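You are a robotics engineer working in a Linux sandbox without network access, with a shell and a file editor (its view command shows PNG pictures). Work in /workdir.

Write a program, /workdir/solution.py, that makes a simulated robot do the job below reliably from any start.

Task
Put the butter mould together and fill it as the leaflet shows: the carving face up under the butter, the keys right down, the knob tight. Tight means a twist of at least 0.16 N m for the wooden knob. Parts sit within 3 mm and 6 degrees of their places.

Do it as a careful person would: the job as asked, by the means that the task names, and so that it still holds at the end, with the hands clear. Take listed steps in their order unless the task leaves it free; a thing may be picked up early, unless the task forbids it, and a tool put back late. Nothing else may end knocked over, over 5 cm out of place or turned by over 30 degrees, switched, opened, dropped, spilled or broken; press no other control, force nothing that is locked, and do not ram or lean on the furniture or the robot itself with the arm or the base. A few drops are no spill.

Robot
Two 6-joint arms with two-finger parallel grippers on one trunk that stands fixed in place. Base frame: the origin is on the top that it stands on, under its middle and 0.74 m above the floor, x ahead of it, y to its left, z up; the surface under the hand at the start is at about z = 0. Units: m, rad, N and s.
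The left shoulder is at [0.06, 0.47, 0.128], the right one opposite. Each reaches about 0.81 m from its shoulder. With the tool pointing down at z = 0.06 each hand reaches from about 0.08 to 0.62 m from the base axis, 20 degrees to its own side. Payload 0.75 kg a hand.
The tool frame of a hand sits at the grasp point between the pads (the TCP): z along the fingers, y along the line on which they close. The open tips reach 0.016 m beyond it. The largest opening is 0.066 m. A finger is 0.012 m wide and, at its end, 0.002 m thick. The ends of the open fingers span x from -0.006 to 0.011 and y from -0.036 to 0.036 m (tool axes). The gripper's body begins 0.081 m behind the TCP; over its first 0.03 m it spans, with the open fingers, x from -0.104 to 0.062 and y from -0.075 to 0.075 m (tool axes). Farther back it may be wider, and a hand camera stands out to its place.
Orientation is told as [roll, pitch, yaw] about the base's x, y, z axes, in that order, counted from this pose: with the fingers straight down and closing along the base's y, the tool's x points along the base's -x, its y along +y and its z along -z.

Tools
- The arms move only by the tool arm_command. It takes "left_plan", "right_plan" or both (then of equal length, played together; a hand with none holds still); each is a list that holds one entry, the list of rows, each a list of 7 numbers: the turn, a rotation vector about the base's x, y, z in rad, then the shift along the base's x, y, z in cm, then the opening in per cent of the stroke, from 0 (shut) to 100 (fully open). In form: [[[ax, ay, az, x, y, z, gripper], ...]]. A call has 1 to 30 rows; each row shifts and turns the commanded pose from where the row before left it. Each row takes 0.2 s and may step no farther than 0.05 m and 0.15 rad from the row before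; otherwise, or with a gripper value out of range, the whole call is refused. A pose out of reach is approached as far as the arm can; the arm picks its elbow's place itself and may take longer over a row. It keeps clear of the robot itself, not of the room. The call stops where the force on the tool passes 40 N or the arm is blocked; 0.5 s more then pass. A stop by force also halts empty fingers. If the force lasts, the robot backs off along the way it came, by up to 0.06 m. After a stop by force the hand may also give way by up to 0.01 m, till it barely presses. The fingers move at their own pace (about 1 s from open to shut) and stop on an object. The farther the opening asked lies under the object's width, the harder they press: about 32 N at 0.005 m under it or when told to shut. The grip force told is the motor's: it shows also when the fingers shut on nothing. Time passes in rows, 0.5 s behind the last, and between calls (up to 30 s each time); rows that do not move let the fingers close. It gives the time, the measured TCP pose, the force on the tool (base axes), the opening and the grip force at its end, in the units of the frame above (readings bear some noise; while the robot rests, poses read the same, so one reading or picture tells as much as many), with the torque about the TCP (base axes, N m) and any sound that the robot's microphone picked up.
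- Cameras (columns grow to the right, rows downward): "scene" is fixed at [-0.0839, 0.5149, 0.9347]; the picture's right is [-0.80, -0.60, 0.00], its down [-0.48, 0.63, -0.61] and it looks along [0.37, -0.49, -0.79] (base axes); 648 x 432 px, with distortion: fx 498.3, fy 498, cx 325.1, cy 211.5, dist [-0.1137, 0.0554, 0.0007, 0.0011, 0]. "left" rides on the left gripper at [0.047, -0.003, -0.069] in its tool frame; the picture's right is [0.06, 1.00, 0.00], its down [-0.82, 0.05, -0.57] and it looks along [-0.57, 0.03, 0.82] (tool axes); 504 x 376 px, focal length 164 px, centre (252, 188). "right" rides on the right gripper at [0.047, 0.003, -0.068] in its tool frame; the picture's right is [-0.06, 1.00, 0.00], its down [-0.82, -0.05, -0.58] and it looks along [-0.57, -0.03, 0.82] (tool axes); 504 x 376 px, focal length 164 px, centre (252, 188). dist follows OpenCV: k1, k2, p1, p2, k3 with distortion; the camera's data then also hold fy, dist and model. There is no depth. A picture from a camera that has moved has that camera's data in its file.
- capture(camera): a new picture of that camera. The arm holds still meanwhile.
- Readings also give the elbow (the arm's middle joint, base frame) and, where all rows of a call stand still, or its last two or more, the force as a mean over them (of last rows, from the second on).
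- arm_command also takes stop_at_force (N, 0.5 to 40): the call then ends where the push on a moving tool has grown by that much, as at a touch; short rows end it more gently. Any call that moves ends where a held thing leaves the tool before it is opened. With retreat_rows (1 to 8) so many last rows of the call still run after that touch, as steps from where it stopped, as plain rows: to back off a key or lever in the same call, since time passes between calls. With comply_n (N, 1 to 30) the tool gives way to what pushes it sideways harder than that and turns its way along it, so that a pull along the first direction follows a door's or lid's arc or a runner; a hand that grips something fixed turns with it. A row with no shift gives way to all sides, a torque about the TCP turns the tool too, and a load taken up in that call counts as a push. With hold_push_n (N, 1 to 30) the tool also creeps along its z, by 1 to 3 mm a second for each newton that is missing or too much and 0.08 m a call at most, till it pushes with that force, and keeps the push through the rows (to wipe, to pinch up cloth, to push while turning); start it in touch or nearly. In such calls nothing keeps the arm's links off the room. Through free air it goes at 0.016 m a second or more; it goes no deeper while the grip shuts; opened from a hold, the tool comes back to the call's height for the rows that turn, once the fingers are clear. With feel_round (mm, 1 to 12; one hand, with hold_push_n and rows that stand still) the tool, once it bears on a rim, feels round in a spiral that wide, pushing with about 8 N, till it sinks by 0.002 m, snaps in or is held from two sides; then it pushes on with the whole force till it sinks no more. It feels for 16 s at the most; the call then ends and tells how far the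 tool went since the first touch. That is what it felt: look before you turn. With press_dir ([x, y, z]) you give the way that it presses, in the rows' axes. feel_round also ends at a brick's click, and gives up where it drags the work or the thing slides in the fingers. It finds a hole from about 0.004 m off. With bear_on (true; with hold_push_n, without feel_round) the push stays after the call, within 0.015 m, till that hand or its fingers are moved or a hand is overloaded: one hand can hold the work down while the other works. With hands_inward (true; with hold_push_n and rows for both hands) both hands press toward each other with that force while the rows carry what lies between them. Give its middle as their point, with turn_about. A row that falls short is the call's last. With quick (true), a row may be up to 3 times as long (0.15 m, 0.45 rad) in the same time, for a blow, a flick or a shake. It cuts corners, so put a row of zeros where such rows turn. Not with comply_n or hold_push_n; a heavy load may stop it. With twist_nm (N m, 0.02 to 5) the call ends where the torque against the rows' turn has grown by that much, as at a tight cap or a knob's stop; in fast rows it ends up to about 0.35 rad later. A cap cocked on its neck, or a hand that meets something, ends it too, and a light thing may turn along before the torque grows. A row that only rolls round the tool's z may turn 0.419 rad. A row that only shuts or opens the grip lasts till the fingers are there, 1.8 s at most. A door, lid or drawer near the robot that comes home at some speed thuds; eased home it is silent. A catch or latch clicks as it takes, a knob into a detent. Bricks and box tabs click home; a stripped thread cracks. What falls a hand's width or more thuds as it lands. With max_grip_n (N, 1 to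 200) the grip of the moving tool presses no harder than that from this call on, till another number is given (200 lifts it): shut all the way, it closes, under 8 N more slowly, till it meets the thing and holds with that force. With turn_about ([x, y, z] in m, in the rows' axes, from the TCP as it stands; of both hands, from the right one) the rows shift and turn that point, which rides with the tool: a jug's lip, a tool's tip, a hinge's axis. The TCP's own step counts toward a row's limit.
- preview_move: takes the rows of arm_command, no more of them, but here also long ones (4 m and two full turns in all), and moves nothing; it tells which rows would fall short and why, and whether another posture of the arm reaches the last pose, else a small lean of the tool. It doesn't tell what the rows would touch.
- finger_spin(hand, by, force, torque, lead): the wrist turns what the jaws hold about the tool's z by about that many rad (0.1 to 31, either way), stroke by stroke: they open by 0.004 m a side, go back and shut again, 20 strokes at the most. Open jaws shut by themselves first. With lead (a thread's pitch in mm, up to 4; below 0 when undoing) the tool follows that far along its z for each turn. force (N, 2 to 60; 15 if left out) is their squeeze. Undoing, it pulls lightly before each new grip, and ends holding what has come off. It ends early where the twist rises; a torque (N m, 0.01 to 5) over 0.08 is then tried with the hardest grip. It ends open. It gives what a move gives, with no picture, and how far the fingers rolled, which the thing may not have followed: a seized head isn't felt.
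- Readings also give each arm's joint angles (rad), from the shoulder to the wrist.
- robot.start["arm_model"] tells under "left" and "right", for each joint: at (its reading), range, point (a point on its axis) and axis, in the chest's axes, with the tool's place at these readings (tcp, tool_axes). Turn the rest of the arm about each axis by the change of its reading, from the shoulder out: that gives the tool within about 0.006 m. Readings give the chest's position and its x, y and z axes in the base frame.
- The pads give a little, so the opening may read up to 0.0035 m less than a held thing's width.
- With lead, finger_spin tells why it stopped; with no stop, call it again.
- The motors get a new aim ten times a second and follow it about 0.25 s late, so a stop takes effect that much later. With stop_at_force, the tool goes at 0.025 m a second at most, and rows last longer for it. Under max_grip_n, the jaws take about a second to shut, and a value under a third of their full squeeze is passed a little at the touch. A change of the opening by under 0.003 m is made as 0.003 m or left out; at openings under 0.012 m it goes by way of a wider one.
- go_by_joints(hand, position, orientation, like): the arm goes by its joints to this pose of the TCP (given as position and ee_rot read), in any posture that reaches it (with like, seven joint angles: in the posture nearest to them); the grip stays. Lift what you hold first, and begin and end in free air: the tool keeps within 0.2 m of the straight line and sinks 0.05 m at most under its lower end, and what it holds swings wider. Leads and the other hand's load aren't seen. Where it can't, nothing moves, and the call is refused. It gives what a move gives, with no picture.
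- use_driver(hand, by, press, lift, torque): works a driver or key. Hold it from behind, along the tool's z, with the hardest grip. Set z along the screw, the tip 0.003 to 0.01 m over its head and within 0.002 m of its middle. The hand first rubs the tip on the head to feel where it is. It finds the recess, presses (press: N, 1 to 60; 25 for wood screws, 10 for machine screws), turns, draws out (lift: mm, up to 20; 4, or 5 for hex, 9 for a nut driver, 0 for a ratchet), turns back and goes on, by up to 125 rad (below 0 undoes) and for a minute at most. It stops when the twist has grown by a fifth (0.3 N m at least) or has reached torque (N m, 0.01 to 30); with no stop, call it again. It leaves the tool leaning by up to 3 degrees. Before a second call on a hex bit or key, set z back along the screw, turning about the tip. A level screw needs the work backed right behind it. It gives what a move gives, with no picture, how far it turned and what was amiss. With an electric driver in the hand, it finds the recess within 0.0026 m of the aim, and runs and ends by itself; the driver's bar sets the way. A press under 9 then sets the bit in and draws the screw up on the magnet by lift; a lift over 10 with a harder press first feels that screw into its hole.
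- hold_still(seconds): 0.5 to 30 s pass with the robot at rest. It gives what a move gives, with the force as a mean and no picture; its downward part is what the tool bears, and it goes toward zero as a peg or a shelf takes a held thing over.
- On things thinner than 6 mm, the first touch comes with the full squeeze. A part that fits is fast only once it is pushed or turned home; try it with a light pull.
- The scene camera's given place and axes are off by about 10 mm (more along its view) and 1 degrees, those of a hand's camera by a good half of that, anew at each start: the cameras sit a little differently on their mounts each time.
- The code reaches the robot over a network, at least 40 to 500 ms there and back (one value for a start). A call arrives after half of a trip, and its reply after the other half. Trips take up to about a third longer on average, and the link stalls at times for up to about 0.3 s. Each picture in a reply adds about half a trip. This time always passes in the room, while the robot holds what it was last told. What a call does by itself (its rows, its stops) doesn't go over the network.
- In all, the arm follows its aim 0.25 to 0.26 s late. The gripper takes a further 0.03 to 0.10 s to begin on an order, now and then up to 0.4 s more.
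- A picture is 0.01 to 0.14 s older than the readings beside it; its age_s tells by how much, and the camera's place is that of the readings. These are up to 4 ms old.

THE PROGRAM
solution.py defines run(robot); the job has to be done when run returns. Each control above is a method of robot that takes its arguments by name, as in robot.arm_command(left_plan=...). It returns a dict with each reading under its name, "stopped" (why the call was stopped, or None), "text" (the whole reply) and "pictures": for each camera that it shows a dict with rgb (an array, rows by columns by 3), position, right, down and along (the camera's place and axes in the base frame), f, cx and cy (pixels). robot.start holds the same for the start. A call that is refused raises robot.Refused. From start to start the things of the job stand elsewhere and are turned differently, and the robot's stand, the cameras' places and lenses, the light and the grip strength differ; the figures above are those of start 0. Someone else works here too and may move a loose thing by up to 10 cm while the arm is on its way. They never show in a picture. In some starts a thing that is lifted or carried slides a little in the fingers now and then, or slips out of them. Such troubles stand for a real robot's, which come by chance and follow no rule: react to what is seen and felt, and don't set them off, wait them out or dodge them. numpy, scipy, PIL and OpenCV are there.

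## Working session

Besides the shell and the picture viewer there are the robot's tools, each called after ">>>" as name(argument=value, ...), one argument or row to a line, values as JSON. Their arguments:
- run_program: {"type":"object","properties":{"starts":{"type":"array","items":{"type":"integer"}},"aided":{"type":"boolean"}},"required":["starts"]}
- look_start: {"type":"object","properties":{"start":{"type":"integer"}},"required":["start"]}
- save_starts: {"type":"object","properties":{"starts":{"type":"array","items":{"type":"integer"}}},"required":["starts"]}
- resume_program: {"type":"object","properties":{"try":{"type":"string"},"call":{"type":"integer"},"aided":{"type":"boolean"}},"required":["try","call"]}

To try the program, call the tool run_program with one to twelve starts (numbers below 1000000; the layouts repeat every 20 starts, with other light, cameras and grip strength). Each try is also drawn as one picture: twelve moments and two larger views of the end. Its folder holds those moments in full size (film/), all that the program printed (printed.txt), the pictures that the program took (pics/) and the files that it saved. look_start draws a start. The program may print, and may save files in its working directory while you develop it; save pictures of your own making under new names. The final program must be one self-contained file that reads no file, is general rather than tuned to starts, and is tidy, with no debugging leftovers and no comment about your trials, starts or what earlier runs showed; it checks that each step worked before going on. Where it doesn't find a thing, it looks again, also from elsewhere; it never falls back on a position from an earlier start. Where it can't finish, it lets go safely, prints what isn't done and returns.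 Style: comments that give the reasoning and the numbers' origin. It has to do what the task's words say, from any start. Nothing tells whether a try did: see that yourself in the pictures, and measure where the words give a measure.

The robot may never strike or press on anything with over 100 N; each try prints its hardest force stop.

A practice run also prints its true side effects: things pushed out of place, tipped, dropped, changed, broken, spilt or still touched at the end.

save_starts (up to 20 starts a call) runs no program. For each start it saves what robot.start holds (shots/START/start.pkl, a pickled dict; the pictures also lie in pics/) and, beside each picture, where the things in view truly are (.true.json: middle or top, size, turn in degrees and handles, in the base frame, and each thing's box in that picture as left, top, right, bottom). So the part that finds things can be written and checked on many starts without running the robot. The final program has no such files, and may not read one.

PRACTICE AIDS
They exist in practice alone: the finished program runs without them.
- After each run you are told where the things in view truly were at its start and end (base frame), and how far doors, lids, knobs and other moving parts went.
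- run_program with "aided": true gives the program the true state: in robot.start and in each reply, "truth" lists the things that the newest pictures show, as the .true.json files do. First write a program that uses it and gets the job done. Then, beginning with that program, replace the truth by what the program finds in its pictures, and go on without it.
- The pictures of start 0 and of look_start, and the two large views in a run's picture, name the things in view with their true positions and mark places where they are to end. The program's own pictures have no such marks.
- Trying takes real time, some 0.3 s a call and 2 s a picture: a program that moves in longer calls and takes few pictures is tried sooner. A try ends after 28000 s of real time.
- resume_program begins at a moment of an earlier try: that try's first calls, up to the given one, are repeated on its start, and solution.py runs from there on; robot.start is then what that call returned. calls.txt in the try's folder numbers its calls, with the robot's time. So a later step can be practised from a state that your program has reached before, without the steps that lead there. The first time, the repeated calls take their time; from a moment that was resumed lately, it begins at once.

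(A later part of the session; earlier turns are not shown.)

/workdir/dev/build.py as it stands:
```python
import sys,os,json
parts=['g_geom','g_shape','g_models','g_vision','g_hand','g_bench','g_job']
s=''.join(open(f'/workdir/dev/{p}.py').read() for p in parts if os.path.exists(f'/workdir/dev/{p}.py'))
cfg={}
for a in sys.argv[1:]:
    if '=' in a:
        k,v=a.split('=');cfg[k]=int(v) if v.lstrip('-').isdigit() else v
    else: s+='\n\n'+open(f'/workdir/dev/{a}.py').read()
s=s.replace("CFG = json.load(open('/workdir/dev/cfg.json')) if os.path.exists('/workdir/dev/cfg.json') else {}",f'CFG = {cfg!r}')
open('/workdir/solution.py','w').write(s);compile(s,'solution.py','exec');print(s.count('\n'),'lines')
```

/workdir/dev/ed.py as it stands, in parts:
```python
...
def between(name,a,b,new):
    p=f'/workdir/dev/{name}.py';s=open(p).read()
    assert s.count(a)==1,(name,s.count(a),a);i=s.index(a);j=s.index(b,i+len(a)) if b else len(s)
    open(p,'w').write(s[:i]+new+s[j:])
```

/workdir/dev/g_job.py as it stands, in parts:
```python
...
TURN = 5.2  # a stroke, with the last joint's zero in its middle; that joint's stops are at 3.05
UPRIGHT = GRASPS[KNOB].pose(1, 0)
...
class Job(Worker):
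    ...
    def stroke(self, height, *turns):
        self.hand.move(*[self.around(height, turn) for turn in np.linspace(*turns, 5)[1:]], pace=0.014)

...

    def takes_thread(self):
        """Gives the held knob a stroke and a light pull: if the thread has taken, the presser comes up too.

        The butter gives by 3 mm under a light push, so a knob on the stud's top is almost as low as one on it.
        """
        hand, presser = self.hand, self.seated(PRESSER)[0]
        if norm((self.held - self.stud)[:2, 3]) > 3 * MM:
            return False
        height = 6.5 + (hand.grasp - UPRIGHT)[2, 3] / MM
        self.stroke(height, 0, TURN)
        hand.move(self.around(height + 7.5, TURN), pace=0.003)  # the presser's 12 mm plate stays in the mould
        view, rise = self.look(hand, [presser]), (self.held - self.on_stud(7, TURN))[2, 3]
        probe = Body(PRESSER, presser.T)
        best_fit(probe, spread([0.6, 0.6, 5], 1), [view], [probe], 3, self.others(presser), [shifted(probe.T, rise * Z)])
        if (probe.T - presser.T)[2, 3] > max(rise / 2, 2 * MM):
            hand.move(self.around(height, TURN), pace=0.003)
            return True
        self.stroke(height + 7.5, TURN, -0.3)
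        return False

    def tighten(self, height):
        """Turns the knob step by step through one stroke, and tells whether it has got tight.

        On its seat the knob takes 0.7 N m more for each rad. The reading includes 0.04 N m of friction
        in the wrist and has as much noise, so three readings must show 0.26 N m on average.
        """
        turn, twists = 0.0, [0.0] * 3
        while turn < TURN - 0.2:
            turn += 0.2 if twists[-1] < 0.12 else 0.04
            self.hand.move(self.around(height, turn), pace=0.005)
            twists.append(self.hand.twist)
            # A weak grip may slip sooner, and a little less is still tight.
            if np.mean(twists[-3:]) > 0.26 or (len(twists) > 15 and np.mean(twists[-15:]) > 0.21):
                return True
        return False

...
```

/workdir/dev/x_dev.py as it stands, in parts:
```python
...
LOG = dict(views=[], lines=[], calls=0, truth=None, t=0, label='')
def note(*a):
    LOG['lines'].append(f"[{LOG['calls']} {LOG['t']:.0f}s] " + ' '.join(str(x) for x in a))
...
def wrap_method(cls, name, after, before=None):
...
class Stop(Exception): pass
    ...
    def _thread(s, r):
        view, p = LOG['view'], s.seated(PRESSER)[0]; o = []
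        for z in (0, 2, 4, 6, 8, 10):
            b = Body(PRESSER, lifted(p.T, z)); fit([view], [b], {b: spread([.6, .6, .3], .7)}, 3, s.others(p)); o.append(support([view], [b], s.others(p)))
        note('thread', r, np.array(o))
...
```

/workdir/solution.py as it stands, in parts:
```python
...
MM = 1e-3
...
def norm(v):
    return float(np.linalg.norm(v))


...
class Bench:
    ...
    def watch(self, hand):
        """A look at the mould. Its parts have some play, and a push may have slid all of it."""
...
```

```bash
cd /workdir && cat dev/g_shape.py dev/g_vision.py dev/x_dev.py
```

```text
# ---------------------------------------------------------------- shapes

def box(x, y, z):
    """The corners of a box, in mm; a single number stands for that much to either side."""
    spans = [(-s, s) if np.isscalar(s) else s for s in (x, y, z)]
    return np.array([[a, b, c] for a in spans[0] for b in spans[1] for c in spans[2]], float)


def slab(outline, half):
    """An outline of (x, z) points, drawn out along y."""
    return np.array([[x, y, z] for x, z in outline for y in (-half, half)], float)


def turned(profile, sides=24):
    """A turned piece from (radius, z) points."""
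    angles = np.arange(sides) * 2 * np.pi / sides
    return np.array([[r * np.cos(a), r * np.sin(a), z] for r, z in profile for a in angles])


def rounded(x, y, radius, levels):
    """A plate with round corners; levels are (inset, z) pairs."""
    angles = np.linspace(0, np.pi / 2, 5)
    return np.array([[sx * (x - radius + (radius - inset) * np.cos(a)),
                      sy * (y - radius + (radius - inset) * np.sin(a)), z]
                     for inset, z in levels for sx in (-1, 1) for sy in (-1, 1) for a in angles])


def rectangle(x, y, z):
    c = box(x, y, (z, z))[[0, 2, 6, 4]]
    return [(c[i], c[(i + 1) % 4]) for i in range(4)]


def oval(x, y, z, long, wide, angle):
    """The sides of a level ellipse with these half axes; the long one is turned from x by angle (degrees)."""
    t = np.arange(17) * np.pi / 8
    c = apply(pose((x, y, z), yaw=angle * DEG), np.c_[long * np.cos(t), wide * np.sin(t), 0 * t])
    return list(zip(c, c[1:]))


class Solid:
    """A convex piece: the points x with normal . x + offset <= 0 for all its faces."""

    def __init__(self, corners):
        self.hull = ConvexHull(corners)
        planes = np.unique(self.hull.equations.round(7), axis=0)
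        self.normal, self.offset = planes[:, :3], planes[:, 3]
        self.centre = corners.mean(0)
        self.radius = np.linalg.norm(corners - self.centre, axis=1).max()

    def depth(self, points):
        """How far inside the points lie (below zero: at least that far outside)."""
        return -(points @ self.normal.T + self.offset).max(1)

    def edges(self):
        h = self.hull
        for i, neighbours in enumerate(h.neighbors):
            for k, j in enumerate(neighbours):
                if j > i and h.equations[i, :3] @ h.equations[j, :3] < 0.99999:
                    a, b = h.points[np.delete(h.simplices[i], k)]
                    yield a, b, h.equations[i, :3], h.equations[j, :3]

    def hides(self, eye, points):
        """Which lines of sight pass through the piece, shrunk a little so that it spares its own edges."""
        ray = points - eye
        along = np.clip(ray @ (self.centre - eye) / (ray * ray).sum(1), 0, 1)
        near = np.linalg.norm(eye + along[:, None] * ray - self.centre, axis=1) < self.radius
        if near.any():
            slope = ray[near] @ self.normal.T + 1e-12
            cut = -(self.normal @ eye + self.offset + 0.1 * MM) / slope
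            enter = np.where(slope < 0, cut, 0).max(1)
            leave = np.where(slope > 0, cut, 1).min(1)
            near[near] = np.maximum(enter, 0) < np.minimum(leave, 1)
        return near


class Shape:
    """A rigid thing made of convex pieces (mm), with a point on each mm of its edges.

    marks are edges that lie in an upward face: the rim of a shallow slot, a carving, a sheet of paper.
    """

    def __init__(self, *pieces, marks=()):
        self.solids = [Solid(p * MM) for p in pieces]
        self.corners = np.vstack(pieces) * MM
        self.centre = (self.corners.min(0) + self.corners.max(0)) / 2
        self.radius = np.linalg.norm(self.corners - self.centre, axis=1).max()
        runs = [self._run(a * MM, b * MM, Z, Z, 1.0) for a, b in marks]
        for solid in self.solids:
            others = [s for s in self.solids if s is not solid]
            for a, b, n1, n2 in solid.edges():
                # Where faces meet at under 40 degrees, the edge shows only as an outline.
                run = self._run(a, b, n1, n2, float(n1 @ n2 < np.cos(40 * DEG)))
                # An edge is gone where another piece lies against one of its faces.
                free = np.ones(len(run), bool)
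                for face, other_face in ((n1, n2), (n2, n1)):
                    probe = run[:, :3] + 0.05 * MM * (face - unit(other_face - face * (n1 @ n2)))
                    for other in others:
                        free &= other.depth(probe) < 0
                runs.append(run[free])
        table = np.vstack(runs)
        self.points, self.steps, self.n1, self.n2 = (table[:, i:i + 3] for i in (0, 3, 6, 9))
        self.crease = table[:, 12] > 0
        self.probes = np.vstack([self.points[::3], [s.centre for s in self.solids]])  # for collision tests

    @staticmethod
    def _run(a, b, n1, n2, crease):
        count = max(1, round(norm(b - a) / MM))
        points = a + np.outer((np.arange(count) + 0.5) / count, b - a)
        return np.c_[points, np.tile(np.r_[(b - a) / count, n1, n2, crease], (count, 1))]

    def depth(self, points):
        return np.max([s.depth(points) for s in self.solids], axis=0)

    def hides(self, eye, points):
        hidden = np.zeros(len(points), bool)
        for solid in self.solids:
            hidden |= solid.hides(eye, points)
        return hidden


class Placed:
    """Something with a pose T in the base frame. If it rides on a carrier, it moves with that."""
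    carrier = None

    @property
    def T(self):
        return self.carrier.T @ self.local if self.carrier else self.local

    @T.setter
    def T(self, T):
        self.local = inv(self.carrier.T) @ T if self.carrier else T

    def ride(self, carrier):
        self.carrier, self.T = carrier, self.T


class Body(Placed):
    def __init__(self, shape, T, name=""):
        self.shape, self.T, self.name = shape, T, name
        self.seat = None  # its place in the plinth's frame, once it has been put there
        self.score = 0.0  # its support in the newest picture
        self.grounded = False  # whether a hand keeps it pressed onto the plinth
        self.fresh = False  # whether a hand has lifted it since it was last seen

    @property
    def corners(self):
        return apply(self.T, self.shape.corners)

    def hides(self, eye, points):
        back = inv(self.T)
        return self.shape.hides(apply(back, eye), apply(back, points))

    def depth(self, points):
        return self.shape.depth(apply(inv(self.T), points))


def clearance(a, b):
    """About how far apart two bodies are; below zero, how deep they run into each other."""
    apart = norm(apply(a.T, a.shape.centre) - apply(b.T, b.shape.centre)) - a.shape.radius - b.shape.radius
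    if apart > 0.03:
        return apart
    return -max(p.depth(apply(q.T, q.shape.probes)).max() for p, q in ((a, b), (b, a)))


# ---------------------------------------------------------------- fitting shapes to pictures

class View(Placed):
    """A hand camera's picture; T is the camera's pose (right, down, along), which fits refine."""

    def __init__(self, picture):
        self.f, self.centre = picture["f"], np.array([picture["cx"], picture["cy"]]) - 0.5
        axes = np.array([picture["right"], picture["down"], picture["along"]]).T
        self.T = self.told = pose(picture["position"], Rotation.from_matrix(axes).as_matrix())
        self.load(np.asarray(picture["rgb"]))

    def load(self, rgb):
        self.rgb, self.size = rgb, np.array(rgb.shape[1::-1])
        self.blind = np.zeros(rgb.shape[:2], bool)  # where the fingers are
        # Wood on wood differs more in hue than in brightness, so the hue counts extra.
        mix = np.array([[1 / 3, 1 / 3, 1 / 3], [0.9, -0.9, 0], [0.45, 0.45, -0.9]], np.float32)
        colour = cv2.GaussianBlur(rgb.astype(np.float32) @ mix.T, (0, 0), 0.7)
        self.gx = cv2.Scharr(colour, cv2.CV_32F, 1, 0) / 32
        self.gy = cv2.Scharr(colour, cv2.CV_32F, 0, 1) / 32

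    def project(self, points):
        local = (points - self.T[:3, 3]) @ self.T[:3, :3]
        depth = np.maximum(local[..., 2:], 1e-4)
        return self.f * local[..., :2] / depth + self.centre, local[..., 2]

    def rays(self, uv):
        return np.c_[(uv - self.centre) / self.f, np.ones(len(uv))] @ self.T[:3, :3].T

    def shows(self, uv, depth):
        inside = (uv > 3) & (uv < self.size - 4)
        inside = inside[..., 0] & inside[..., 1] & (depth > 0.015)
        pixel = np.where(inside[..., None], uv + 0.5, 0).astype(int)
        return inside & ~self.blind[pixel[..., 1], pixel[..., 0]]

    def covered(self, bodies):
        """Which pixels look at one of these bodies, which are close to the camera."""
        v, u = np.mgrid[1:self.size[1]:3, 1:self.size[0]:3]
        eye, rays = self.T[:3, 3], self.rays(np.c_[u.ravel(), v.ravel()])
        hidden = np.any([body.hides(eye, eye + 0.3 * rays) for body in bodies], axis=0)
        hidden = cv2.resize(hidden.reshape(u.shape).astype(np.float32), tuple(self.size)) > 0.3
        return cv2.dilate(hidden.astype(np.uint8), np.ones((3, 3))) > 0

    def contrast(self, uv):
        """A function that tells, for the normals (nx, ny) of edges at these pixels, how clearly they show.

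        That is the colour's slope across the edge, less a part of its slope along it.
        """
        where = uv.astype(np.float32)
        gx, gy = (cv2.remap(g, where, None, cv2.INTER_LINEAR) for g in (self.gx, self.gy))
        xx, xy, yy = (np.einsum("...c,...c", a, b) for a, b in ((gx, gx), (gx, gy), (gy, gy)))
        return lambda nx, ny: np.sqrt(np.maximum((xx - yy) * (nx * nx - ny * ny) + 4 * xy * nx * ny, 0)
                                      / (nx * nx + ny * ny + 1e-12))


class Edges:
    """The edge points of a body that a view shows, about `spacing` pixels apart."""

    def __init__(self, view, body, others=(), spacing=2.5):
        self.view, self.body = view, body
        s, T, eye = body.shape, body.T, view.T[:3, 3]
        to_eye = apply(inv(T), eye) - s.points
        front1, front2 = (s.n1 * to_eye).sum(1) > 0, (s.n2 * to_eye).sum(1) > 0
        index = np.flatnonzero((front1 != front2) | (front1 & s.crease))
        uv, depth = view.project(apply(T, s.points[index]))
        step = view.project(apply(T, s.points[index] + s.steps[index]))[0] - uv
        shown = view.shows(uv, depth)
        length = np.cumsum(np.linalg.norm(step, axis=1) * shown)
        keep = np.flatnonzero(shown & (np.diff(np.floor(length / spacing), prepend=0) > 0))
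        for other in (body, *others):
            if len(keep):
                keep = keep[~other.hides(eye, apply(T, s.points[index[keep]]))]
        self.index, self.uv = index[keep], uv[keep]
        self.local = s.points[self.index]
        self.normal = unit(step[keep] @ np.array([[0.0, 1], [-1, 0]]))
        self.outline = (front1 != front2)[self.index]

    def __len__(self):
        return len(self.index)

    def search(self, reach):
        """Notes up to four places across each edge point where the picture has an edge."""
        offsets = np.arange(-reach - 1, reach + 1.1, 0.5)
        uv = self.uv[:, None] + offsets[:, None] * self.normal[:, None]
        c = self.view.contrast(uv)(self.normal[:, :1], self.normal[:, 1:])
        before, peak, after = c[:, :-2], c[:, 1:-1], c[:, 2:]
        is_peak = (peak > before) & (peak >= after) & self.view.shows(uv[:, 1:-1], np.ones(peak.shape))
        place = offsets[1:-1] + 0.25 * (after - before) / np.maximum(2 * peak - before - after, 1e-6)
        # Grain and noise give slopes of 1 to 2 grey levels a pixel, true edges 4 and more.
        weight = is_peak * peak ** 2 / (peak ** 2 + 4.0 ** 2) * (1 + peak / 20)
        best = np.argsort(-weight, axis=1)[:, :4]
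        self.found, self.weight = (np.take_along_axis(a, best, 1) for a in (place, weight))

    def misses(self, sigma):
        """For each point: how far (px) the picture's edge lies off, and how surely it is that edge."""
        world = apply(self.body.T, self.local)
        uv, depth = self.view.project(world)
        off = self.found - ((uv - self.uv) * self.normal).sum(1)[:, None]
        share = self.weight * np.exp(-0.5 * (off / sigma) ** 2)
        total = share.sum(1) + 1e-9
        # How the point moves along its normal as it is shifted in the base frame.
        lean = -((uv - self.view.centre) * self.normal).sum(1)
        slope = np.c_[self.view.f * self.normal, lean] / depth[:, None] @ self.view.T[:3, :3].T
        return (share * off).sum(1) / total, total / (total + 0.2), slope, world


def evidence(views, bodies, hiding=()):
    """The bodies' edge points in view, and for each how surely the picture has an edge within about a pixel."""
    points, sure = [np.zeros((0, 3))], [np.zeros(0)]
    for view in views:
        for body in bodies:
            edges = Edges(view, body, [o for o in (*bodies, *hiding) if o is not body])
            if len(edges):
                edges.search(2)
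                points.append(apply(body.T, edges.local))
                sure.append(edges.misses(0.8)[1])
    return np.vstack(points), np.concatenate(sure)


def matches(views, bodies, hiding=()):
    return evidence(views, bodies, hiding)[1]


def support(views, bodies, hiding=(), few=10):
    """The share of edge points that match. A few prove nothing, so as many misses are added."""
    sure = matches(views, bodies, hiding)
    return float(sure.sum() / (len(sure) + few))


def fit(views, bodies, free, reach=6, hiding=(), guess=None):
    """Moves the free views and bodies till the bodies' edges lie on those of the pictures.

    free maps each to the covariance of its present pose. reach is how far off (px) the edges may
    lie. guess may map some to another pose to set out from. Returns the new covariances.
    """
    slot = {item: slice(6 * i, 6 * i + 6) for i, item in enumerate(free)}
    start = {item: copy.copy(item) for item in free}
    prior = block_diag(*map(np.linalg.inv, free.values()))
    for item, T in (guess or {}).items():
        item.T = T
    for reach in np.geomspace(max(reach, 2), 2, int(np.log2(max(reach, 2)) + 0.5)):
        seen = [Edges(v, b, [o for o in (*bodies, *hiding) if o is not b], max(2.5, reach / 2))
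                for v in views for b in bodies if v in free or b in free or b.carrier in free]
        seen = [e for e in seen if len(e)]
        for e in seen:
            e.search(reach)
        for sigma in np.geomspace(reach / 2, max(0.5, reach / 5), 4).repeat(2):
            H = prior.copy()
            g = prior @ np.concatenate([gap(start[item].T, item.T) for item in free])
            for e in seen:
                off, sure, slope, world = e.misses(sigma)
                J = np.zeros((len(e), len(prior)))
                for item, sign in ((e.body, 1), (e.body.carrier, 1), (e.view, -1)):
                    if item in slot:
                        J[:, slot[item]] = sign * np.c_[slope, np.cross(world - item.T[:3, 3], slope)]
                # Neighbouring points share their errors, so each counts as twice as noisy.
                weighted = J.T * (sure / (2 * sigma) ** 2)
                H += weighted @ J
                g += weighted @ off
            step = np.linalg.solve(H, g)
            for item in free:
                item.T = nudged(item.T, step[slot[item]])
    covariance = np.linalg.inv(H)
    return {item: covariance[slot[item], slot[item]] for item in free}


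def best_fit(item, doubt, views, bodies, reach, hiding=(), guesses=(), judge=support):
    """Fits one view or body from its present pose and from each guess. Returns its score and covariance."""
    start, tries = item.T, []
    for T in (start, *guesses):
        item.T = start
        after = fit(views, bodies, {item: doubt}, reach, hiding, {item: T})[item]
        tries.append((judge(views, bodies, hiding), item.T, after))
    score, item.T, after = max(tries, key=first)
    return score, after


def scatter(T, doubt, count):
    """Poses round T that are as widely spread as this covariance says."""
    return [nudged(T, step) for step in np.random.default_rng(0).multivariate_normal(np.zeros(6), doubt, count)]


def likely_poses(shape, views, centre, radius, rest, yaws, count, known=()):
    """The best poses of a shape within radius of centre, by how its level rims match edges.

    They differ from the pose rest by a level shift and a yaw. The pictures are laid onto the level of
    each rim, where only things of that height line up in all. The places of known bodies are left out.
    """
    cell, turns = 2 * MM, 12
    points, steps = apply(rest, shape.points), shape.steps @ rest[:3, :3].T
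    is_rim = (np.abs(shape.n1 @ rest[2, :3]) > 0.6) != (np.abs(shape.n2 @ rest[2, :3]) > 0.6)
    is_mark = (shape.n1 == shape.n2).all(1)
    rim = np.flatnonzero((is_rim | is_mark) & (np.abs(steps[:, 2]) < 1e-6))
    rim = rim[::max(1, len(rim) // 150)]
    margin = int(np.linalg.norm(points[:, :2], axis=1).max() / cell) + 2
    inner = int(radius / cell)
    axis = np.arange(-inner - margin, inner + margin + 1) * cell
    evidence = {}
    for level in np.unique(points[rim, 2].round(4)):
        ground = np.dstack(np.broadcast_arrays(centre[0] + axis[:, None], centre[1] + axis, level))
        total, weight = np.full((turns, *ground.shape[:2]), 0.1, np.float32), 1.0
        for view in views:
            uv, depth = view.project(ground)
            shown = cv2.erode(view.shows(uv, depth).astype(np.uint8), np.ones((5, 5)))
            along_x, along_y = ((view.project(ground + d * MM)[0] - uv).astype(np.float32) for d in (X, Y))
            weight, contrast = weight + shown, view.contrast(uv)
            for k, angle in enumerate(np.arange(turns) * np.pi / turns):
                way = float(np.cos(angle)) * along_x + float(np.sin(angle)) * along_y
                c = contrast(way[..., 1], -way[..., 0])
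                total[k] += cv2.dilate(c ** 2 / (c ** 2 + 6.0 ** 2), np.ones((3, 3))) * shown
        # Clutter has edges of all directions, so those that stand out from the others count most.
        evidence[level] = ((total - 0.5 * total.mean(0)) / weight).astype(np.float32)
    scores = np.zeros((len(yaws), 2 * inner + 1, 2 * inner + 1), np.float32)
    for score, yaw in zip(scores, yaws):
        for point, step in zip(apply(pose(yaw=yaw), points[rim]), steps[rim]):
            k = round((np.arctan2(step[1], step[0]) + yaw) * turns / np.pi) % turns
            i, j = margin + np.round(point[:2] / cell).astype(int)
            score += evidence[point[2].round(4)][k, i:i + len(score), j:j + len(score)]
    places = ground[margin:-margin, margin:-margin] * [1, 1, 0]
    for body in known:
        depth = body.depth(places.reshape(-1, 3) + Z * (points[:, 2].min() + 16 * MM))
        scores[:, depth.reshape(scores.shape[1:]) > -5 * MM] = -np.inf
    poses = []
    for _ in range(count):
        k, i, j = np.unravel_index(scores.argmax(), scores.shape)
        poses.append(pose(places[i, j], yaw=yaws[k]) @ rest)
        scores[:, max(i - 5, 0):i + 6, max(j - 5, 0):j + 6] = -np.inf
    return poses
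# ---- development shim: logs, checkpoints
import pickle, io, os, time, traceback, json
CFG = json.load(open('/workdir/dev/cfg.json')) if os.path.exists('/workdir/dev/cfg.json') else {}
np.set_printoptions(linewidth=200, suppress=True, precision=2)
LOG = dict(views=[], lines=[], calls=0, truth=None, t=0, label='')
def note(*a):
    LOG['lines'].append(f"[{LOG['calls']} {LOG['t']:.0f}s] " + ' '.join(str(x) for x in a))
class Proxy:
    def __init__(s, robot): s.r = robot; s.start = robot.start; s.Refused = robot.Refused
    def __getattr__(s, name):
        def call(**k):
            try: r = getattr(s.r, name)(**k)
            except s.r.Refused as e: note('REFUSED', name, e); raise
            if LOG['calls'] > CFG.get('calls', 1100): raise Stop
            LOG['calls'] += 1; LOG['t'] = r.get('t', LOG['t']); LOG['reply'] = r
            if r.get('truth') is not None and name == 'capture': _moved(r['truth']); LOG['truth'] = r['truth']
            if r.get('stopped'): note('STOPPED', name, r['stopped'])
            if r.get('sound') or 'ound' in r.get('text', '').replace('round', ''): note('SOUND', r.get('sound'), [l for l in r['text'].split('\n') if 'ound' in l])
            if name not in ('arm_command', 'capture', 'go_by_joints'): note(name, k, r['text'][:700].replace('\n', ' | '))
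            return r
        return call
SEEN = []
def _moved(truth):
    new = [t for t in truth if not any(t['name'] == o['name'] and norm(np.array(t['centre']) - o['centre']) < 0.0025 and abs(wrap(t['yaw'] - o['yaw'], 360)) < 3 and abs(t['tilt'] - o['tilt']) < 3 for o in SEEN)]
    if new and LOG['label'] != 'survey' and SEEN: note('   true', *[f"{t['name'].split()[-2]} {t['centre']} {t['yaw']} {t['tilt']};" for t in new])
    SEEN.extend(new)
def _names(): return {id(v): k for k, v in globals().items() if isinstance(v, (Shape, type)) and k[0] != '_' and (isinstance(v, Shape) or v.__module__ == __name__)}
def dumps(o):
    N = _names(); f = io.BytesIO()
    class P(pickle.Pickler):
        def persistent_id(s, x): return 'ROBOT' if isinstance(x, Proxy) else N.get(id(x))
    P(f).dump(o); return f.getvalue()
def loads(b, robot=None):
    class U(pickle.Unpickler):
        def persistent_load(s, k): return robot if k == 'ROBOT' else globals()[k]
    return U(io.BytesIO(b)).load()
def rel(job, T):
    A = inv(job.plinth.T) @ T; R = A[:3, :3]
    if R[0, 0] < 0: R = R @ rot(Z * np.pi)
    return f'{A[:3, 3] / MM - [0, 0, 22]} {rotvec(R) / DEG}'
def wrap_method(cls, name, after, before=None):
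    f = getattr(cls, name)
    def g(s, *a, **k):
        if before: before(s, *a, **k)
        try: r = f(s, *a, **k)
        except Trouble:
            if name in ('watch', 'check_loose'): after(s, None, *a, **k)
            raise
        after(s, r, *a, **k); return r
    setattr(cls, name, g)
def keep(job, hand, view, tag=''):
    B = job.bodies
    e = dict(rgb=view.rgb, T=view.T, told=view.told, q=view.q, f=view.f, blind=np.packbits(view.blind), side=hand.side, width=view.width, call=LOG['calls'], label=LOG['label'] + tag,
        bodies=[(b.shape, b.T, b.name) for b in B], seats=[b.seat for b in B], load=B.index(hand.load) if hand.load else None, hold=hand.load.local if hand.load else None, mount=hand.mount, lens=hand.lens, truth=LOG['truth'])
    if LOG['views'] and LOG['views'][-1]['rgb'] is view.rgb: LOG['views'][-1] = e
    else: LOG['views'].append(e)
def _look(s, view, hand, *a):
    keep(s, hand, view); LOG['view'] = view
    o = f'look#{len(LOG["views"]) - 1} {view.score:.2f} left {hand.leftover * 1000}'
    if hand.load: o += f'\n      load {hand.load.score:.2f} at {rel(s, hand.load.T)} tips {apply(hand.grasp, TIP) / MM} {rotvec(hand.grasp[:3, :3] @ GRASPS[hand.load.shape].pose(np.sign(hand.load.local[0, 1]) * -1, 0)[:3, :3].T) / DEG}'
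    note(o)
def _watch(s, view, hand):
    keep(s, hand, LOG['view']); o = f'\n      mould {s.plinth.score:.2f} at {gap(s.plinth.T, LOG.setdefault("plinth", s.plinth.T))[[0, 1, 5]] / [MM, MM, DEG]}'
    if hand.load: o += f'\n      now {rel(s, hand.load.T)}'
    for b in s.seated():
        if b.shape in (END_BOARD, KNOB, PRESSER) or not hand.load: o += f'\n      {b.name[:2]} {gap(b.local, b.seat) / np.repeat([MM, DEG], 3)}'
    LOG['lines'][-1] += o
def _loose(s, r, hand, body, *a):
    keep(s, hand, LOG['view']); LOG['lines'].append(f'      {body.name} {body.score:.2f} at {rel(s, body.T)}')
class Stop(Exception): pass
def install():
    global best_fit
    wrap_method(Bench, 'look', _look); wrap_method(Bench, 'watch', _watch); wrap_method(Bench, 'check_loose', _loose)
    wrap_method(Bench, 'glance', lambda s, v, hand, *a: keep(s, hand, v, ' glance'))
    wrap_method(Bench, 'locate', lambda s, r, b, v, *a: note('locate', b.name, r, f'{b.score:.2f} at', rel(s, b.T), len(v)))
    wrap_method(Bench, 'map_table', lambda s, r, v: note('mapped', np.array([b.score for b in s.bodies]), np.array([[w.score for w in v[h]] for h in s.hands]).ravel(), 'leaflet', rel(s, s.leaflet.T)))
    wrap_method(Worker, 'plan', lambda s, r, hand, body, *a, **k: note('plan', hand.side, body.name, f'{r[0]:.2f}', r[1], None if r[2] is None else f'z {r[2][:3, 2]} x {r[2][:3, 0]}'))
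    bf = best_fit
    def best_fit(item, doubt, views, bodies, reach, hiding=(), guesses=(), judge=support):
        if getattr(judge, '__name__', '') == 'judge' and len(guesses) < 8: return bf(item, doubt, views, bodies, reach, hiding, guesses, judge)
        T = item.T; b = judge(views, bodies, hiding) if judge is not support else 0
        r = bf(item, doubt, views, bodies, reach, hiding, guesses, judge)
        if isinstance(item, Body) and guesses: note('wide', NAMES.get(item.shape, item.name), f'{float(b):.2f} to {r[0]:.2f} at', gap(item.T, T) / np.repeat([MM, DEG], 3))
        return r
    def _thread(s, r):
        view, p = LOG['view'], s.seated(PRESSER)[0]; o = []
        for z in (0, 2, 4, 6, 8, 10):
            b = Body(PRESSER, lifted(p.T, z)); fit([view], [b], {b: spread([.6, .6, .3], .7)}, 3, s.others(p)); o.append(support([view], [b], s.others(p)))
        note('thread', r, np.array(o))
    wrap_method(Job, 'takes_thread', _thread)
    wrap_method(Bench, 'confirm', lambda s, r, v, b: note('confirmed', b.name, f'{b.score:.2f} at n', len(matches(v, [b], s.others(b)))))
    def _mv(s, r, *T, n='', **k):
        p = s.load.local[:3, 3] if s.load else TIP; T = [t for t in T if np.ndim(t) == 2]
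        note(n, s.side[0], 'off', (apply(s.T, p) - apply(T[-1], p)) / MM, gap(s.T, T[-1])[3:] / DEG, f'q2 {s.q[2]:.2f}', f'tw {s.twist:.2f} w {s.width / MM:.1f}')
    for n in ('travel', 'move'): wrap_method(Hand, n, lambda s, r, *T, n=n, **k: _mv(s, r, *T, n=n))
    def _relax(s, r): note('relax', s.side[0], (s.T - LOG['T'])[:3, 3] / MM)
    wrap_method(Hand, 'relax', _relax, lambda s: LOG.update(T=s.T))
    def _bring(s, r, *T, **k): LOG['lines'][-1] = LOG['lines'][-1].split(' move ')[0] + f' bring miss {r} now {rel(s, s.hand.load.T)} trim {s.trim / MM}'
    wrap_method(Worker, 'bring', _bring)
    wrap_method(Worker, 'enter', lambda s, r, *a, **k: note('entered', s.trim / MM))
    wrap_method(Hand, 'grip', lambda s, r, o, **k: note('grip', f'{o / MM:.0f} -> {s.width / MM:.1f}', LOG['reply'].get(s.side + '_grasp_force')))
    advance = Job.advance
    def _advance(job):
        i = LOG['i']; LOG['i'] += 1; LOG['job'] = job
        LOG['label'] = 'survey' if not job.mapped else 'search' if job.lost else 'review' if not job.reviewed else NAMES[job.due()[0][0]] if job.due() else 'end'
        LOG['checks'][i] = (LOG['calls'], dumps(job)); LOG['steps'].append(f"{i}:{LOG['label'].split()[0]}@{LOG['calls']}")
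        if i >= CFG.get('last', 999) or LOG['troubles'] > CFG.get('troubles', 6): raise Stop
        note('=====', i, LOG['label'])
        try: return advance(job)
        except Trouble as t:
            note('TROUBLE', t); LOG['troubles'] += 1; LOG['steps'].append('!'); raise
    Job.advance = _advance
_run = run
def run(robot):
    global Job
    install(); robot = Proxy(robot); LOG.update(i=0, checks={}, steps=[], troubles=0); cls = Job
    try:
        if CFG.get('resume'):
            old = pickle.load(open(f"/workdir/runs/{CFG['resume']}/checks.pkl", 'rb')); LOG['i'] = first = CFG['first']
            job = loads(old[first][1], robot); LOG['calls'] = old[first][0]
            LOG['checks'] = {k: v for k, v in old.items() if k < first}
            cls.__new__ = lambda c, *a: job; cls.__init__ = lambda s, r: None
        if robot.start.get('truth'): _moved(robot.start['truth'])
        _run(robot)
    except Stop: pass
    except Exception:
        note(traceback.format_exc()); print(traceback.format_exc()[-600:])
    print(' '.join(LOG['steps']), f"t {LOG['t']:.0f} cpu {time.process_time():.0f}")
    open('log.txt', 'w').write('\n'.join(LOG['lines']) + '\n'); open('views.pkl', 'wb').write(dumps(LOG['views'])); pickle.dump(LOG['checks'], open('checks.pkl', 'wb'))
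```

```bash
cd /workdir && export OMP_NUM_THREADS=1 OPENBLAS_NUM_THREADS=1 && cat dev/ms.py dev/lib.py dev/x_exp.py; python3 dev/ms.py 2 - raw 035_start36:14,15
```

```text
exec(open('/workdir/dev/holdset.py').read())
# ms.py scale crop|- [both|raw] run:idx,idx run:idx ...
sc=float(sys.argv[1]);crop=tuple(map(int,sys.argv[2].split(','))) if ',' in sys.argv[2] else None;ims=[];lab=[]
for a in sys.argv[3:]:
    if ':' not in a: continue
    r,idx=a.split(':');E=loads(open(rundir(r)+'/views.pkl','rb').read())
    for i in map(int,idx.split(',')):
        v=mkview(E[i]);finger_blind(v)
        if 'both' in sys.argv: ims.append(overlay(v,[],sc,crop));lab.append('')
        ims.append(overlay(v,[] if 'raw' in sys.argv else v.bodies,sc,crop));lab.append(f"{r} {i} {v.e['label']}")
c=max(1,min(len(ims),int(2000//ims[0].shape[1])));c-=c%2 if 'both' in sys.argv and c>1 else 0
grid(ims,cols=c,labels=lab)
import pickle,sys,os
for _f in ('g_geom','g_shape','g_models','g_vision','g_hand','g_bench','g_job'):
  if os.path.exists(f'/workdir/dev/{_f}.py'):
    exec(compile(open(f'/workdir/dev/{_f}.py').read(),_f,'exec'))
from PIL import Image,ImageDraw
np.set_printoptions(linewidth=200,suppress=True,precision=2)
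def truth_bodies(things):
    out=[]
    M={'mould plinth':PLINTH,'end board':END_BOARD,'side board':SIDE_BOARD,'walnut key':KEY,'carved block':BLOCK,'butter block':BUTTER,'presser plate':PRESSER,'wooden knob':KNOB,'mould board':MOULD_TRAY,'butter board':BUTTER_TRAY}
    for t in things:
        if t['name'] in M:
            c=t['centre'];out.append(Body(M[t['name']],pose([c[0],c[1],t['foot_top_z'][0]],yaw=(t['yaw']+90)*DEG),t['name']))
    return out
def start_truth(s):
    import json
    return json.load(open(f'/workdir/shots/{s%20}/pics/000_scene.true.json'))['things']
def overlay(view,bodies,scale=2,crop=None,gamma=0.8,sp=2.5,blind=False):
    a=(255*(view.rgb/255.)**gamma).astype(np.uint8)
    if blind: a=np.where(view.blind[...,None],a//2+np.array([60,0,0],np.uint8),a)
    x0,y0,x1,y1=crop or (0,0,*view.size)
    im=Image.fromarray(a).crop((x0,y0,x1,y1)).resize((int((x1-x0)*scale),int((y1-y0)*scale)),Image.BICUBIC);d=ImageDraw.Draw(im)
    for b in bodies:
        e=Edges(view,b,[o for o in bodies if o is not b],sp)
        for (u,v) in (e.uv+0.5-[x0,y0])*scale: d.rectangle([u-0.5,v-0.5,u+0.5,v+0.5],fill=(0,255,255))
    return np.array(im)
def grid(ims,out='/workdir/pics/a.png',cols=2,labels=None):
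    H=max(i.shape[0] for i in ims);W=max(i.shape[1] for i in ims)
    im=Image.new('RGB',(W*cols,H*((len(ims)+cols-1)//cols)))
    for i,a in enumerate(ims):
        p=Image.fromarray(a)
        if labels is not None: ImageDraw.Draw(p).text((4,4),str(labels[i]),fill=(255,255,0))
        im.paste(p,((i%cols)*W,(i//cols)*H))
    im.save(out)
def dark_mask(v):
    g=cv2.GaussianBlur(v.rgb,(0,0),1.5).astype(int)
    m=((g.max(2)<75)&(g[...,0]-g[...,2]<12))|(g.max(2)<35)
    m=cv2.morphologyEx(m.astype(np.uint8),cv2.MORPH_OPEN,np.ones((7,7)))
    n,l=cv2.connectedComponents(m);keep=set(l[:,0])|set(l[:,-1])|set(l[-1]);keep.discard(0)
    return cv2.dilate(np.isin(l,list(keep)).astype(np.uint8),np.ones((7,7)))>0
def load_cams(runs=('007_start1','007_start15','007_start18')):
    out=[]
    for r in runs:
        P=pickle.load(open(f'/workdir/runs/{r}/cams.pkl','rb'));B=truth_bodies(start_truth(P['s']));V=[]
        for e in P['views']:
            v=View(e['pic']);v.T=e['T'];v.blind=dark_mask(v);v.hand=e['hand'];v.sharp=not(P['s']==18 and e['hand']=='left');V.append(v)
        out.append((B,V))
    return out
def ortho(items,o,a,b,ra,rb,px=6,top=6,lift=1.5,tick=10):
    """items: (view, body, all bodies); plane o+u*a+v*b in the body's frame (mm); seen from the side of a x b"""
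    o,a,b=(np.array(t,float) for t in(o,a,b));n=np.cross(a,b)
    U,W=np.meshgrid(np.arange(ra[0],ra[1],1/px)+.5/px,np.arange(rb[1],rb[0],-1/px)-.5/px)
    L=(o+U[...,None]*a+W[...,None]*b)*MM;c=[]
    for v,body,B in items:
        cen=apply(body.T,L.mean((0,1)));d=v.T[:3,3]-cen;cs=unit(d)@body.T[:3,:3]@n
        uv,dep=v.project(apply(body.T,L[::20,::20].reshape(-1,3)))
        if cs>0.25 and v.sharp and v.shows(uv,dep).mean()>0.6: c.append((cs**0.8/norm(d),v,body,B))
    c.sort(key=lambda t:-t[0]);acc=0;wt=1e-9
    for s,v,body,B in c[:top]:
        P=apply(body.T,L);uv,dep=v.project(P);im=cv2.remap(v.rgb.astype(np.float32),uv.astype(np.float32),None,cv2.INTER_CUBIC)
        w=v.shows(uv,dep).astype(np.float32);Ps=apply(body.T,L[::4,::4]+n*lift*MM);hid=np.zeros(Ps.shape[:2],bool)
        for ob in B:
            if ob.shape not in (MOULD_TRAY,BUTTER_TRAY) or body is ob: hid|=ob.hides(v.T[:3,3],Ps.reshape(-1,3)).reshape(hid.shape)
        w=w*(1.001-cv2.resize(hid.astype(np.float32),w.shape[::-1]))*s**4
        acc=acc+im*w[...,None];wt=wt+w
    im=np.clip(acc/wt[...,None],0,255);lo,hi=np.percentile(im,[0.5,99.5]);im=(255*np.clip((im-lo)/(hi-lo),0,1)**0.7).astype(np.uint8)
    p=Image.fromarray(im);d=ImageDraw.Draw(p)
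    for u in range(int(np.ceil(ra[0]/tick))*tick,int(ra[1]),tick):
        d.text(((u-ra[0])*px+2,0),str(u),fill=(0,255,255))
        for w in range(int(np.ceil(rb[0]/tick))*tick,int(rb[1]),tick):
            x,y=(u-ra[0])*px,(rb[1]-w)*px;d.line([x-2,y,x+2,y],fill=(0,255,255));d.line([x,y-2,x,y+2],fill=(0,255,255));d.text((0,y-5),str(w),fill=(0,255,255))
    return np.array(p)
class Fake:
    def __init__(s,start): s.start=start
def fake(s): return Fake(pickle.load(open(f'/workdir/shots/{s%20}/start.pkl','rb')))
def survey_data(run):
    P=pickle.load(open(f'/workdir/runs/{run}/log.pkl','rb'));H={s:Hand(Fake(P['start']),s) for s in('left','right')};V={'left':[],'right':[]}
    for e in P['log']:
        T=e['told'];v=View(dict(rgb=e['rgb'],f=e['f'],cx=252,cy=188,position=T[:3,3],right=T[:3,0],down=T[:3,1],along=T[:3,2]));v.q=e['q'];v.width=0.066;v.hand=H[e['side']];V[e['side']].append(v);H[e['side']].lenses=[e['lens']]
    return P,H,V
_src=open('/workdir/dev/x_dev.py').read()
exec(_src[_src.index('import pickle'):_src.index('def install')])
import glob
def rundir(run):
    run=str(run)
    return run if os.path.isdir(run) else (glob.glob(f'/workdir/runs/{run}')+glob.glob(f'/workdir/runs/{run}*'))[0]
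def load_views(run):
    out=[]
    for e in loads(open(rundir(run)+'/views.pkl','rb').read()):
        T=e['told'];v=View(dict(rgb=e['rgb'],f=e['f'],cx=252,cy=188,position=T[:3,3],right=T[:3,0],down=T[:3,1],along=T[:3,2]))
        v.T=e['T'];v.q=e['q'];v.width=e['width'];v.e=e;v.blind=np.unpackbits(e['blind']).reshape(v.blind.shape)>0
        v.bodies=[Body(*b) for b in e['bodies']];v.score=1;out.append(v)
    return out
def load_job(run,i): return loads(pickle.load(open(rundir(run)+'/checks.pkl','rb'))[i][1])
def finger_blind(v):
    h=Hand.__new__(Hand);h.lens=v.e['mount'];h.errors=np.zeros(15);h.mask(v)
def plot(series,w=640,h=260,title='',xy=False):
    im=Image.new('RGB',(w,h),'white');d=ImageDraw.Draw(im);cols=['red','blue','green','orange','purple','black']
    S=[(np.asarray(s[0],float),np.asarray(s[1],float)) if xy else (np.arange(len(s)),np.asarray(s,float)) for s in series]
    x0,x1=min(s[0].min() for s in S),max(s[0].max() for s in S);y0,y1=min(s[1].min() for s in S),max(s[1].max() for s in S)
    f=lambda x,y:(35+(x-x0)/(x1-x0+1e-9)*(w-45),h-15-(y-y0)/(y1-y0+1e-9)*(h-30))
    for y in np.linspace(y0,y1,5): d.line([f(x0,y),f(x1,y)],fill=(220,220,220));d.text((0,f(x0,y)[1]-5),f'{y:.1f}',fill='black')
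    for x in np.linspace(x0,x1,5): d.text((f(x,y0)[0]-12,h-12),f'{x:.1f}',fill='black')
    for (x,y),c in zip(S,cols*5):
        P=[f(a,b) for a,b in zip(x,y)];d.line(P,fill=c)
        for p in P: d.rectangle([p[0]-1,p[1]-1,p[0]+1,p[1]+1],fill=c)
    d.text((50,0),title,fill='black');return np.array(im)
_enter = Worker.enter
def enter(self, at, way, across, *a, **k):
    # provoke a miss first
    d = 2.7 * MM * unit(np.array([1., -1, 0])); s = self.stud; self.stud = shifted(s, d)
    self.bring(at(-5)); self.feed(at, way, np.arange(.5, 6, 1.75)); self.watch(self.hand)
    note('forced', self.takes_thread()); self.stud = s
    _enter(self, at, way, across, *a, **k)
    if CFG.get('short'): raise Stop
Worker.enter = enter
```

View /workdir/pics/a.png

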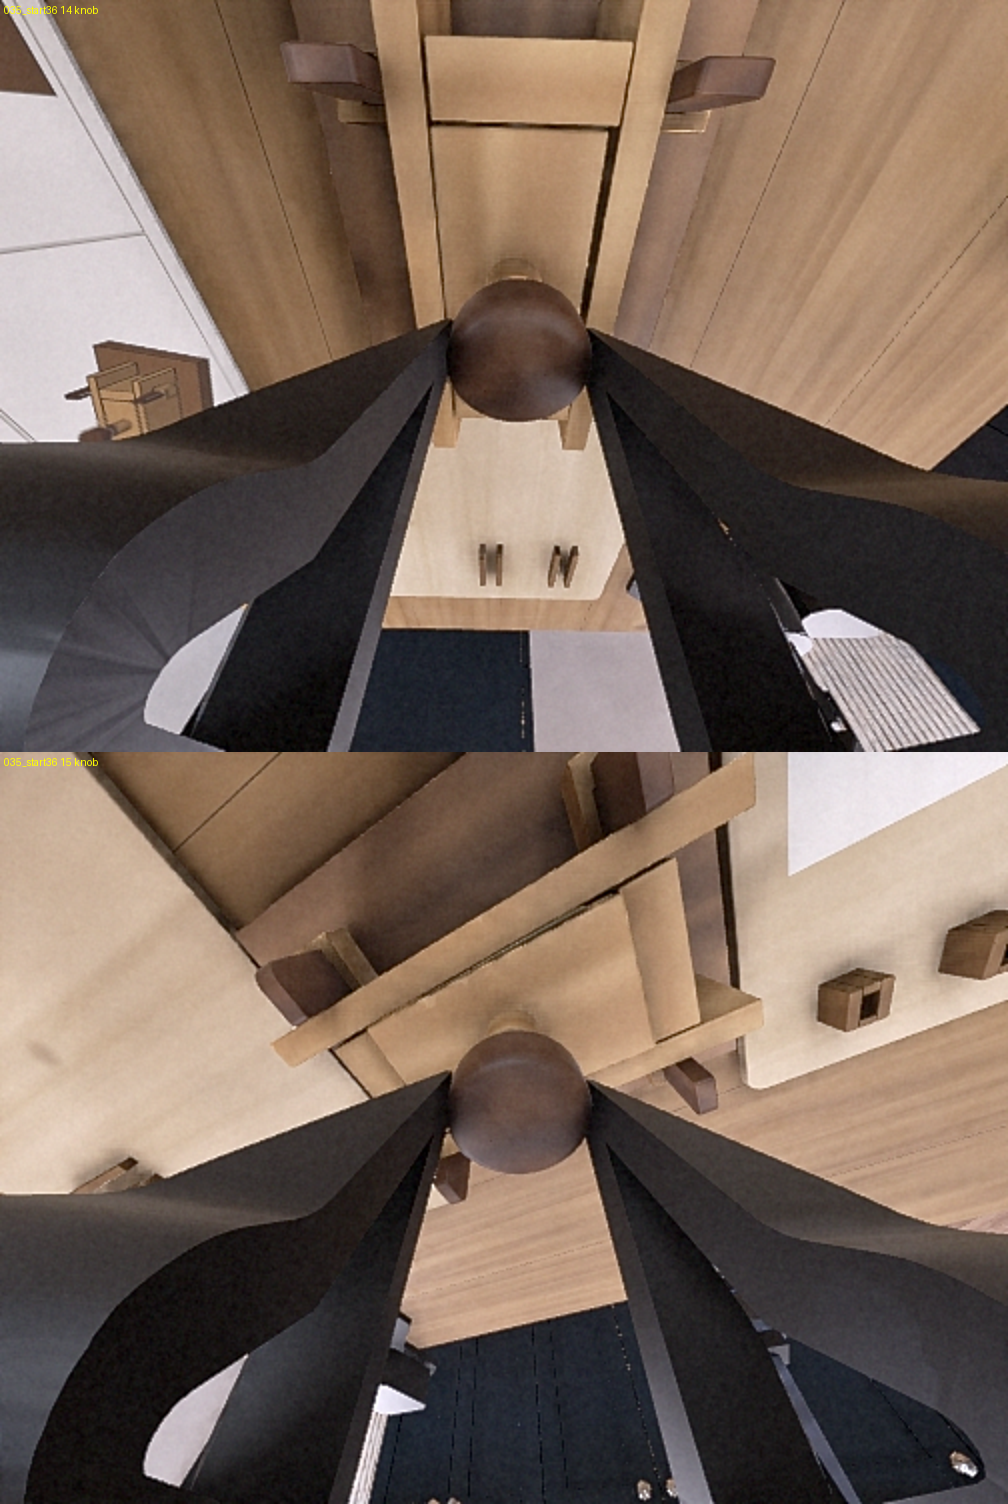

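```bash
cd /workdir && export OMP_NUM_THREADS=1 OPENBLAS_NUM_THREADS=1 && cp -r dev old/dev_035 && cat > /tmp/e.py <<'EOF'
exec(open('/workdir/dev/ed.py').read())
between('g_job','    def takes_thread(self):','    def tighten(self, height):','''    def takes_thread(self):
        """Gives the held knob a stroke, and tells by its height whether the thread has taken.

        It then is 6 mm above its seat. On the stud's top it gets to 9 mm, as the butter gives under the push.
        """
        hand = self.hand
        if norm((self.held - self.stud)[:2, 3]) > 3 * MM:
            return False
        height = 6.5 + (hand.grasp - UPRIGHT)[2, 3] / MM
        self.stroke(height, 0, TURN)
        self.watch(hand)
        if (self.held - self.stud)[2, 3] < 7.7 * MM:
            return True
        self.stroke(height + 1, TURN, -0.3)
        return False

''')
s=open('/workdir/dev/x_dev.py').read()
a=s.index('    def _thread(s, r):');b=s.index("    wrap_method(Job, 'takes_thread'")
s=s[:a]+'''    def _thread(s, r):
        note('thread', r, (s.held - s.stud)[:3, 3] / MM, [(t['name'].split()[0], t['centre']) for t in LOG['truth'] or [] if t['name'] in ('wooden knob', 'presser plate')])
'''+s[b:]
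open('/workdir/dev/x_dev.py','w').write(s)
EOF
python3 /tmp/e.py; cat dev/ed.py; sed -n '/def takes_thread/,/def tighten/p' dev/g_job.py; python3 dev/build.py x_dev troubles=8; python3 -c "import pyflakes" ; wc -l solution.py
```

```text
def sub(name,old,new):
    p=f'/workdir/dev/{name}.py';s=open(p).read()
    assert s.count(old)==1,(name,s.count(old),old[:70]);open(p,'w').write(s.replace(old,new))
def between(name,a,b,new):
    p=f'/workdir/dev/{name}.py';s=open(p).read()
    assert s.count(a)==1,(name,s.count(a),a);i=s.index(a);j=s.index(b,i+len(a)) if b else len(s)
    open(p,'w').write(s[:i]+new+s[j:])
    def takes_thread(self):
        """Gives the held knob a stroke, and tells by its height whether the thread has taken.

        It then is 6 mm above its seat. On the stud's top it gets to 9 mm, as the butter gives under the push.
        """
        hand = self.hand
        if norm((self.held - self.stud)[:2, 3]) > 3 * MM:
            return False
        height = 6.5 + (hand.grasp - UPRIGHT)[2, 3] / MM
        self.stroke(height, 0, TURN)
        self.watch(hand)
        if (self.held - self.stud)[2, 3] < 7.7 * MM:
            return True
        self.stroke(height + 1, TURN, -0.3)
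        return False

    def tighten(self, height):
1922 lines
1922 solution.pyTraceback (most recent call last):
  File "<string>", line 1, in <module>
    import pyflakes
ModuleNotFoundError: No module named 'pyflakes'
```

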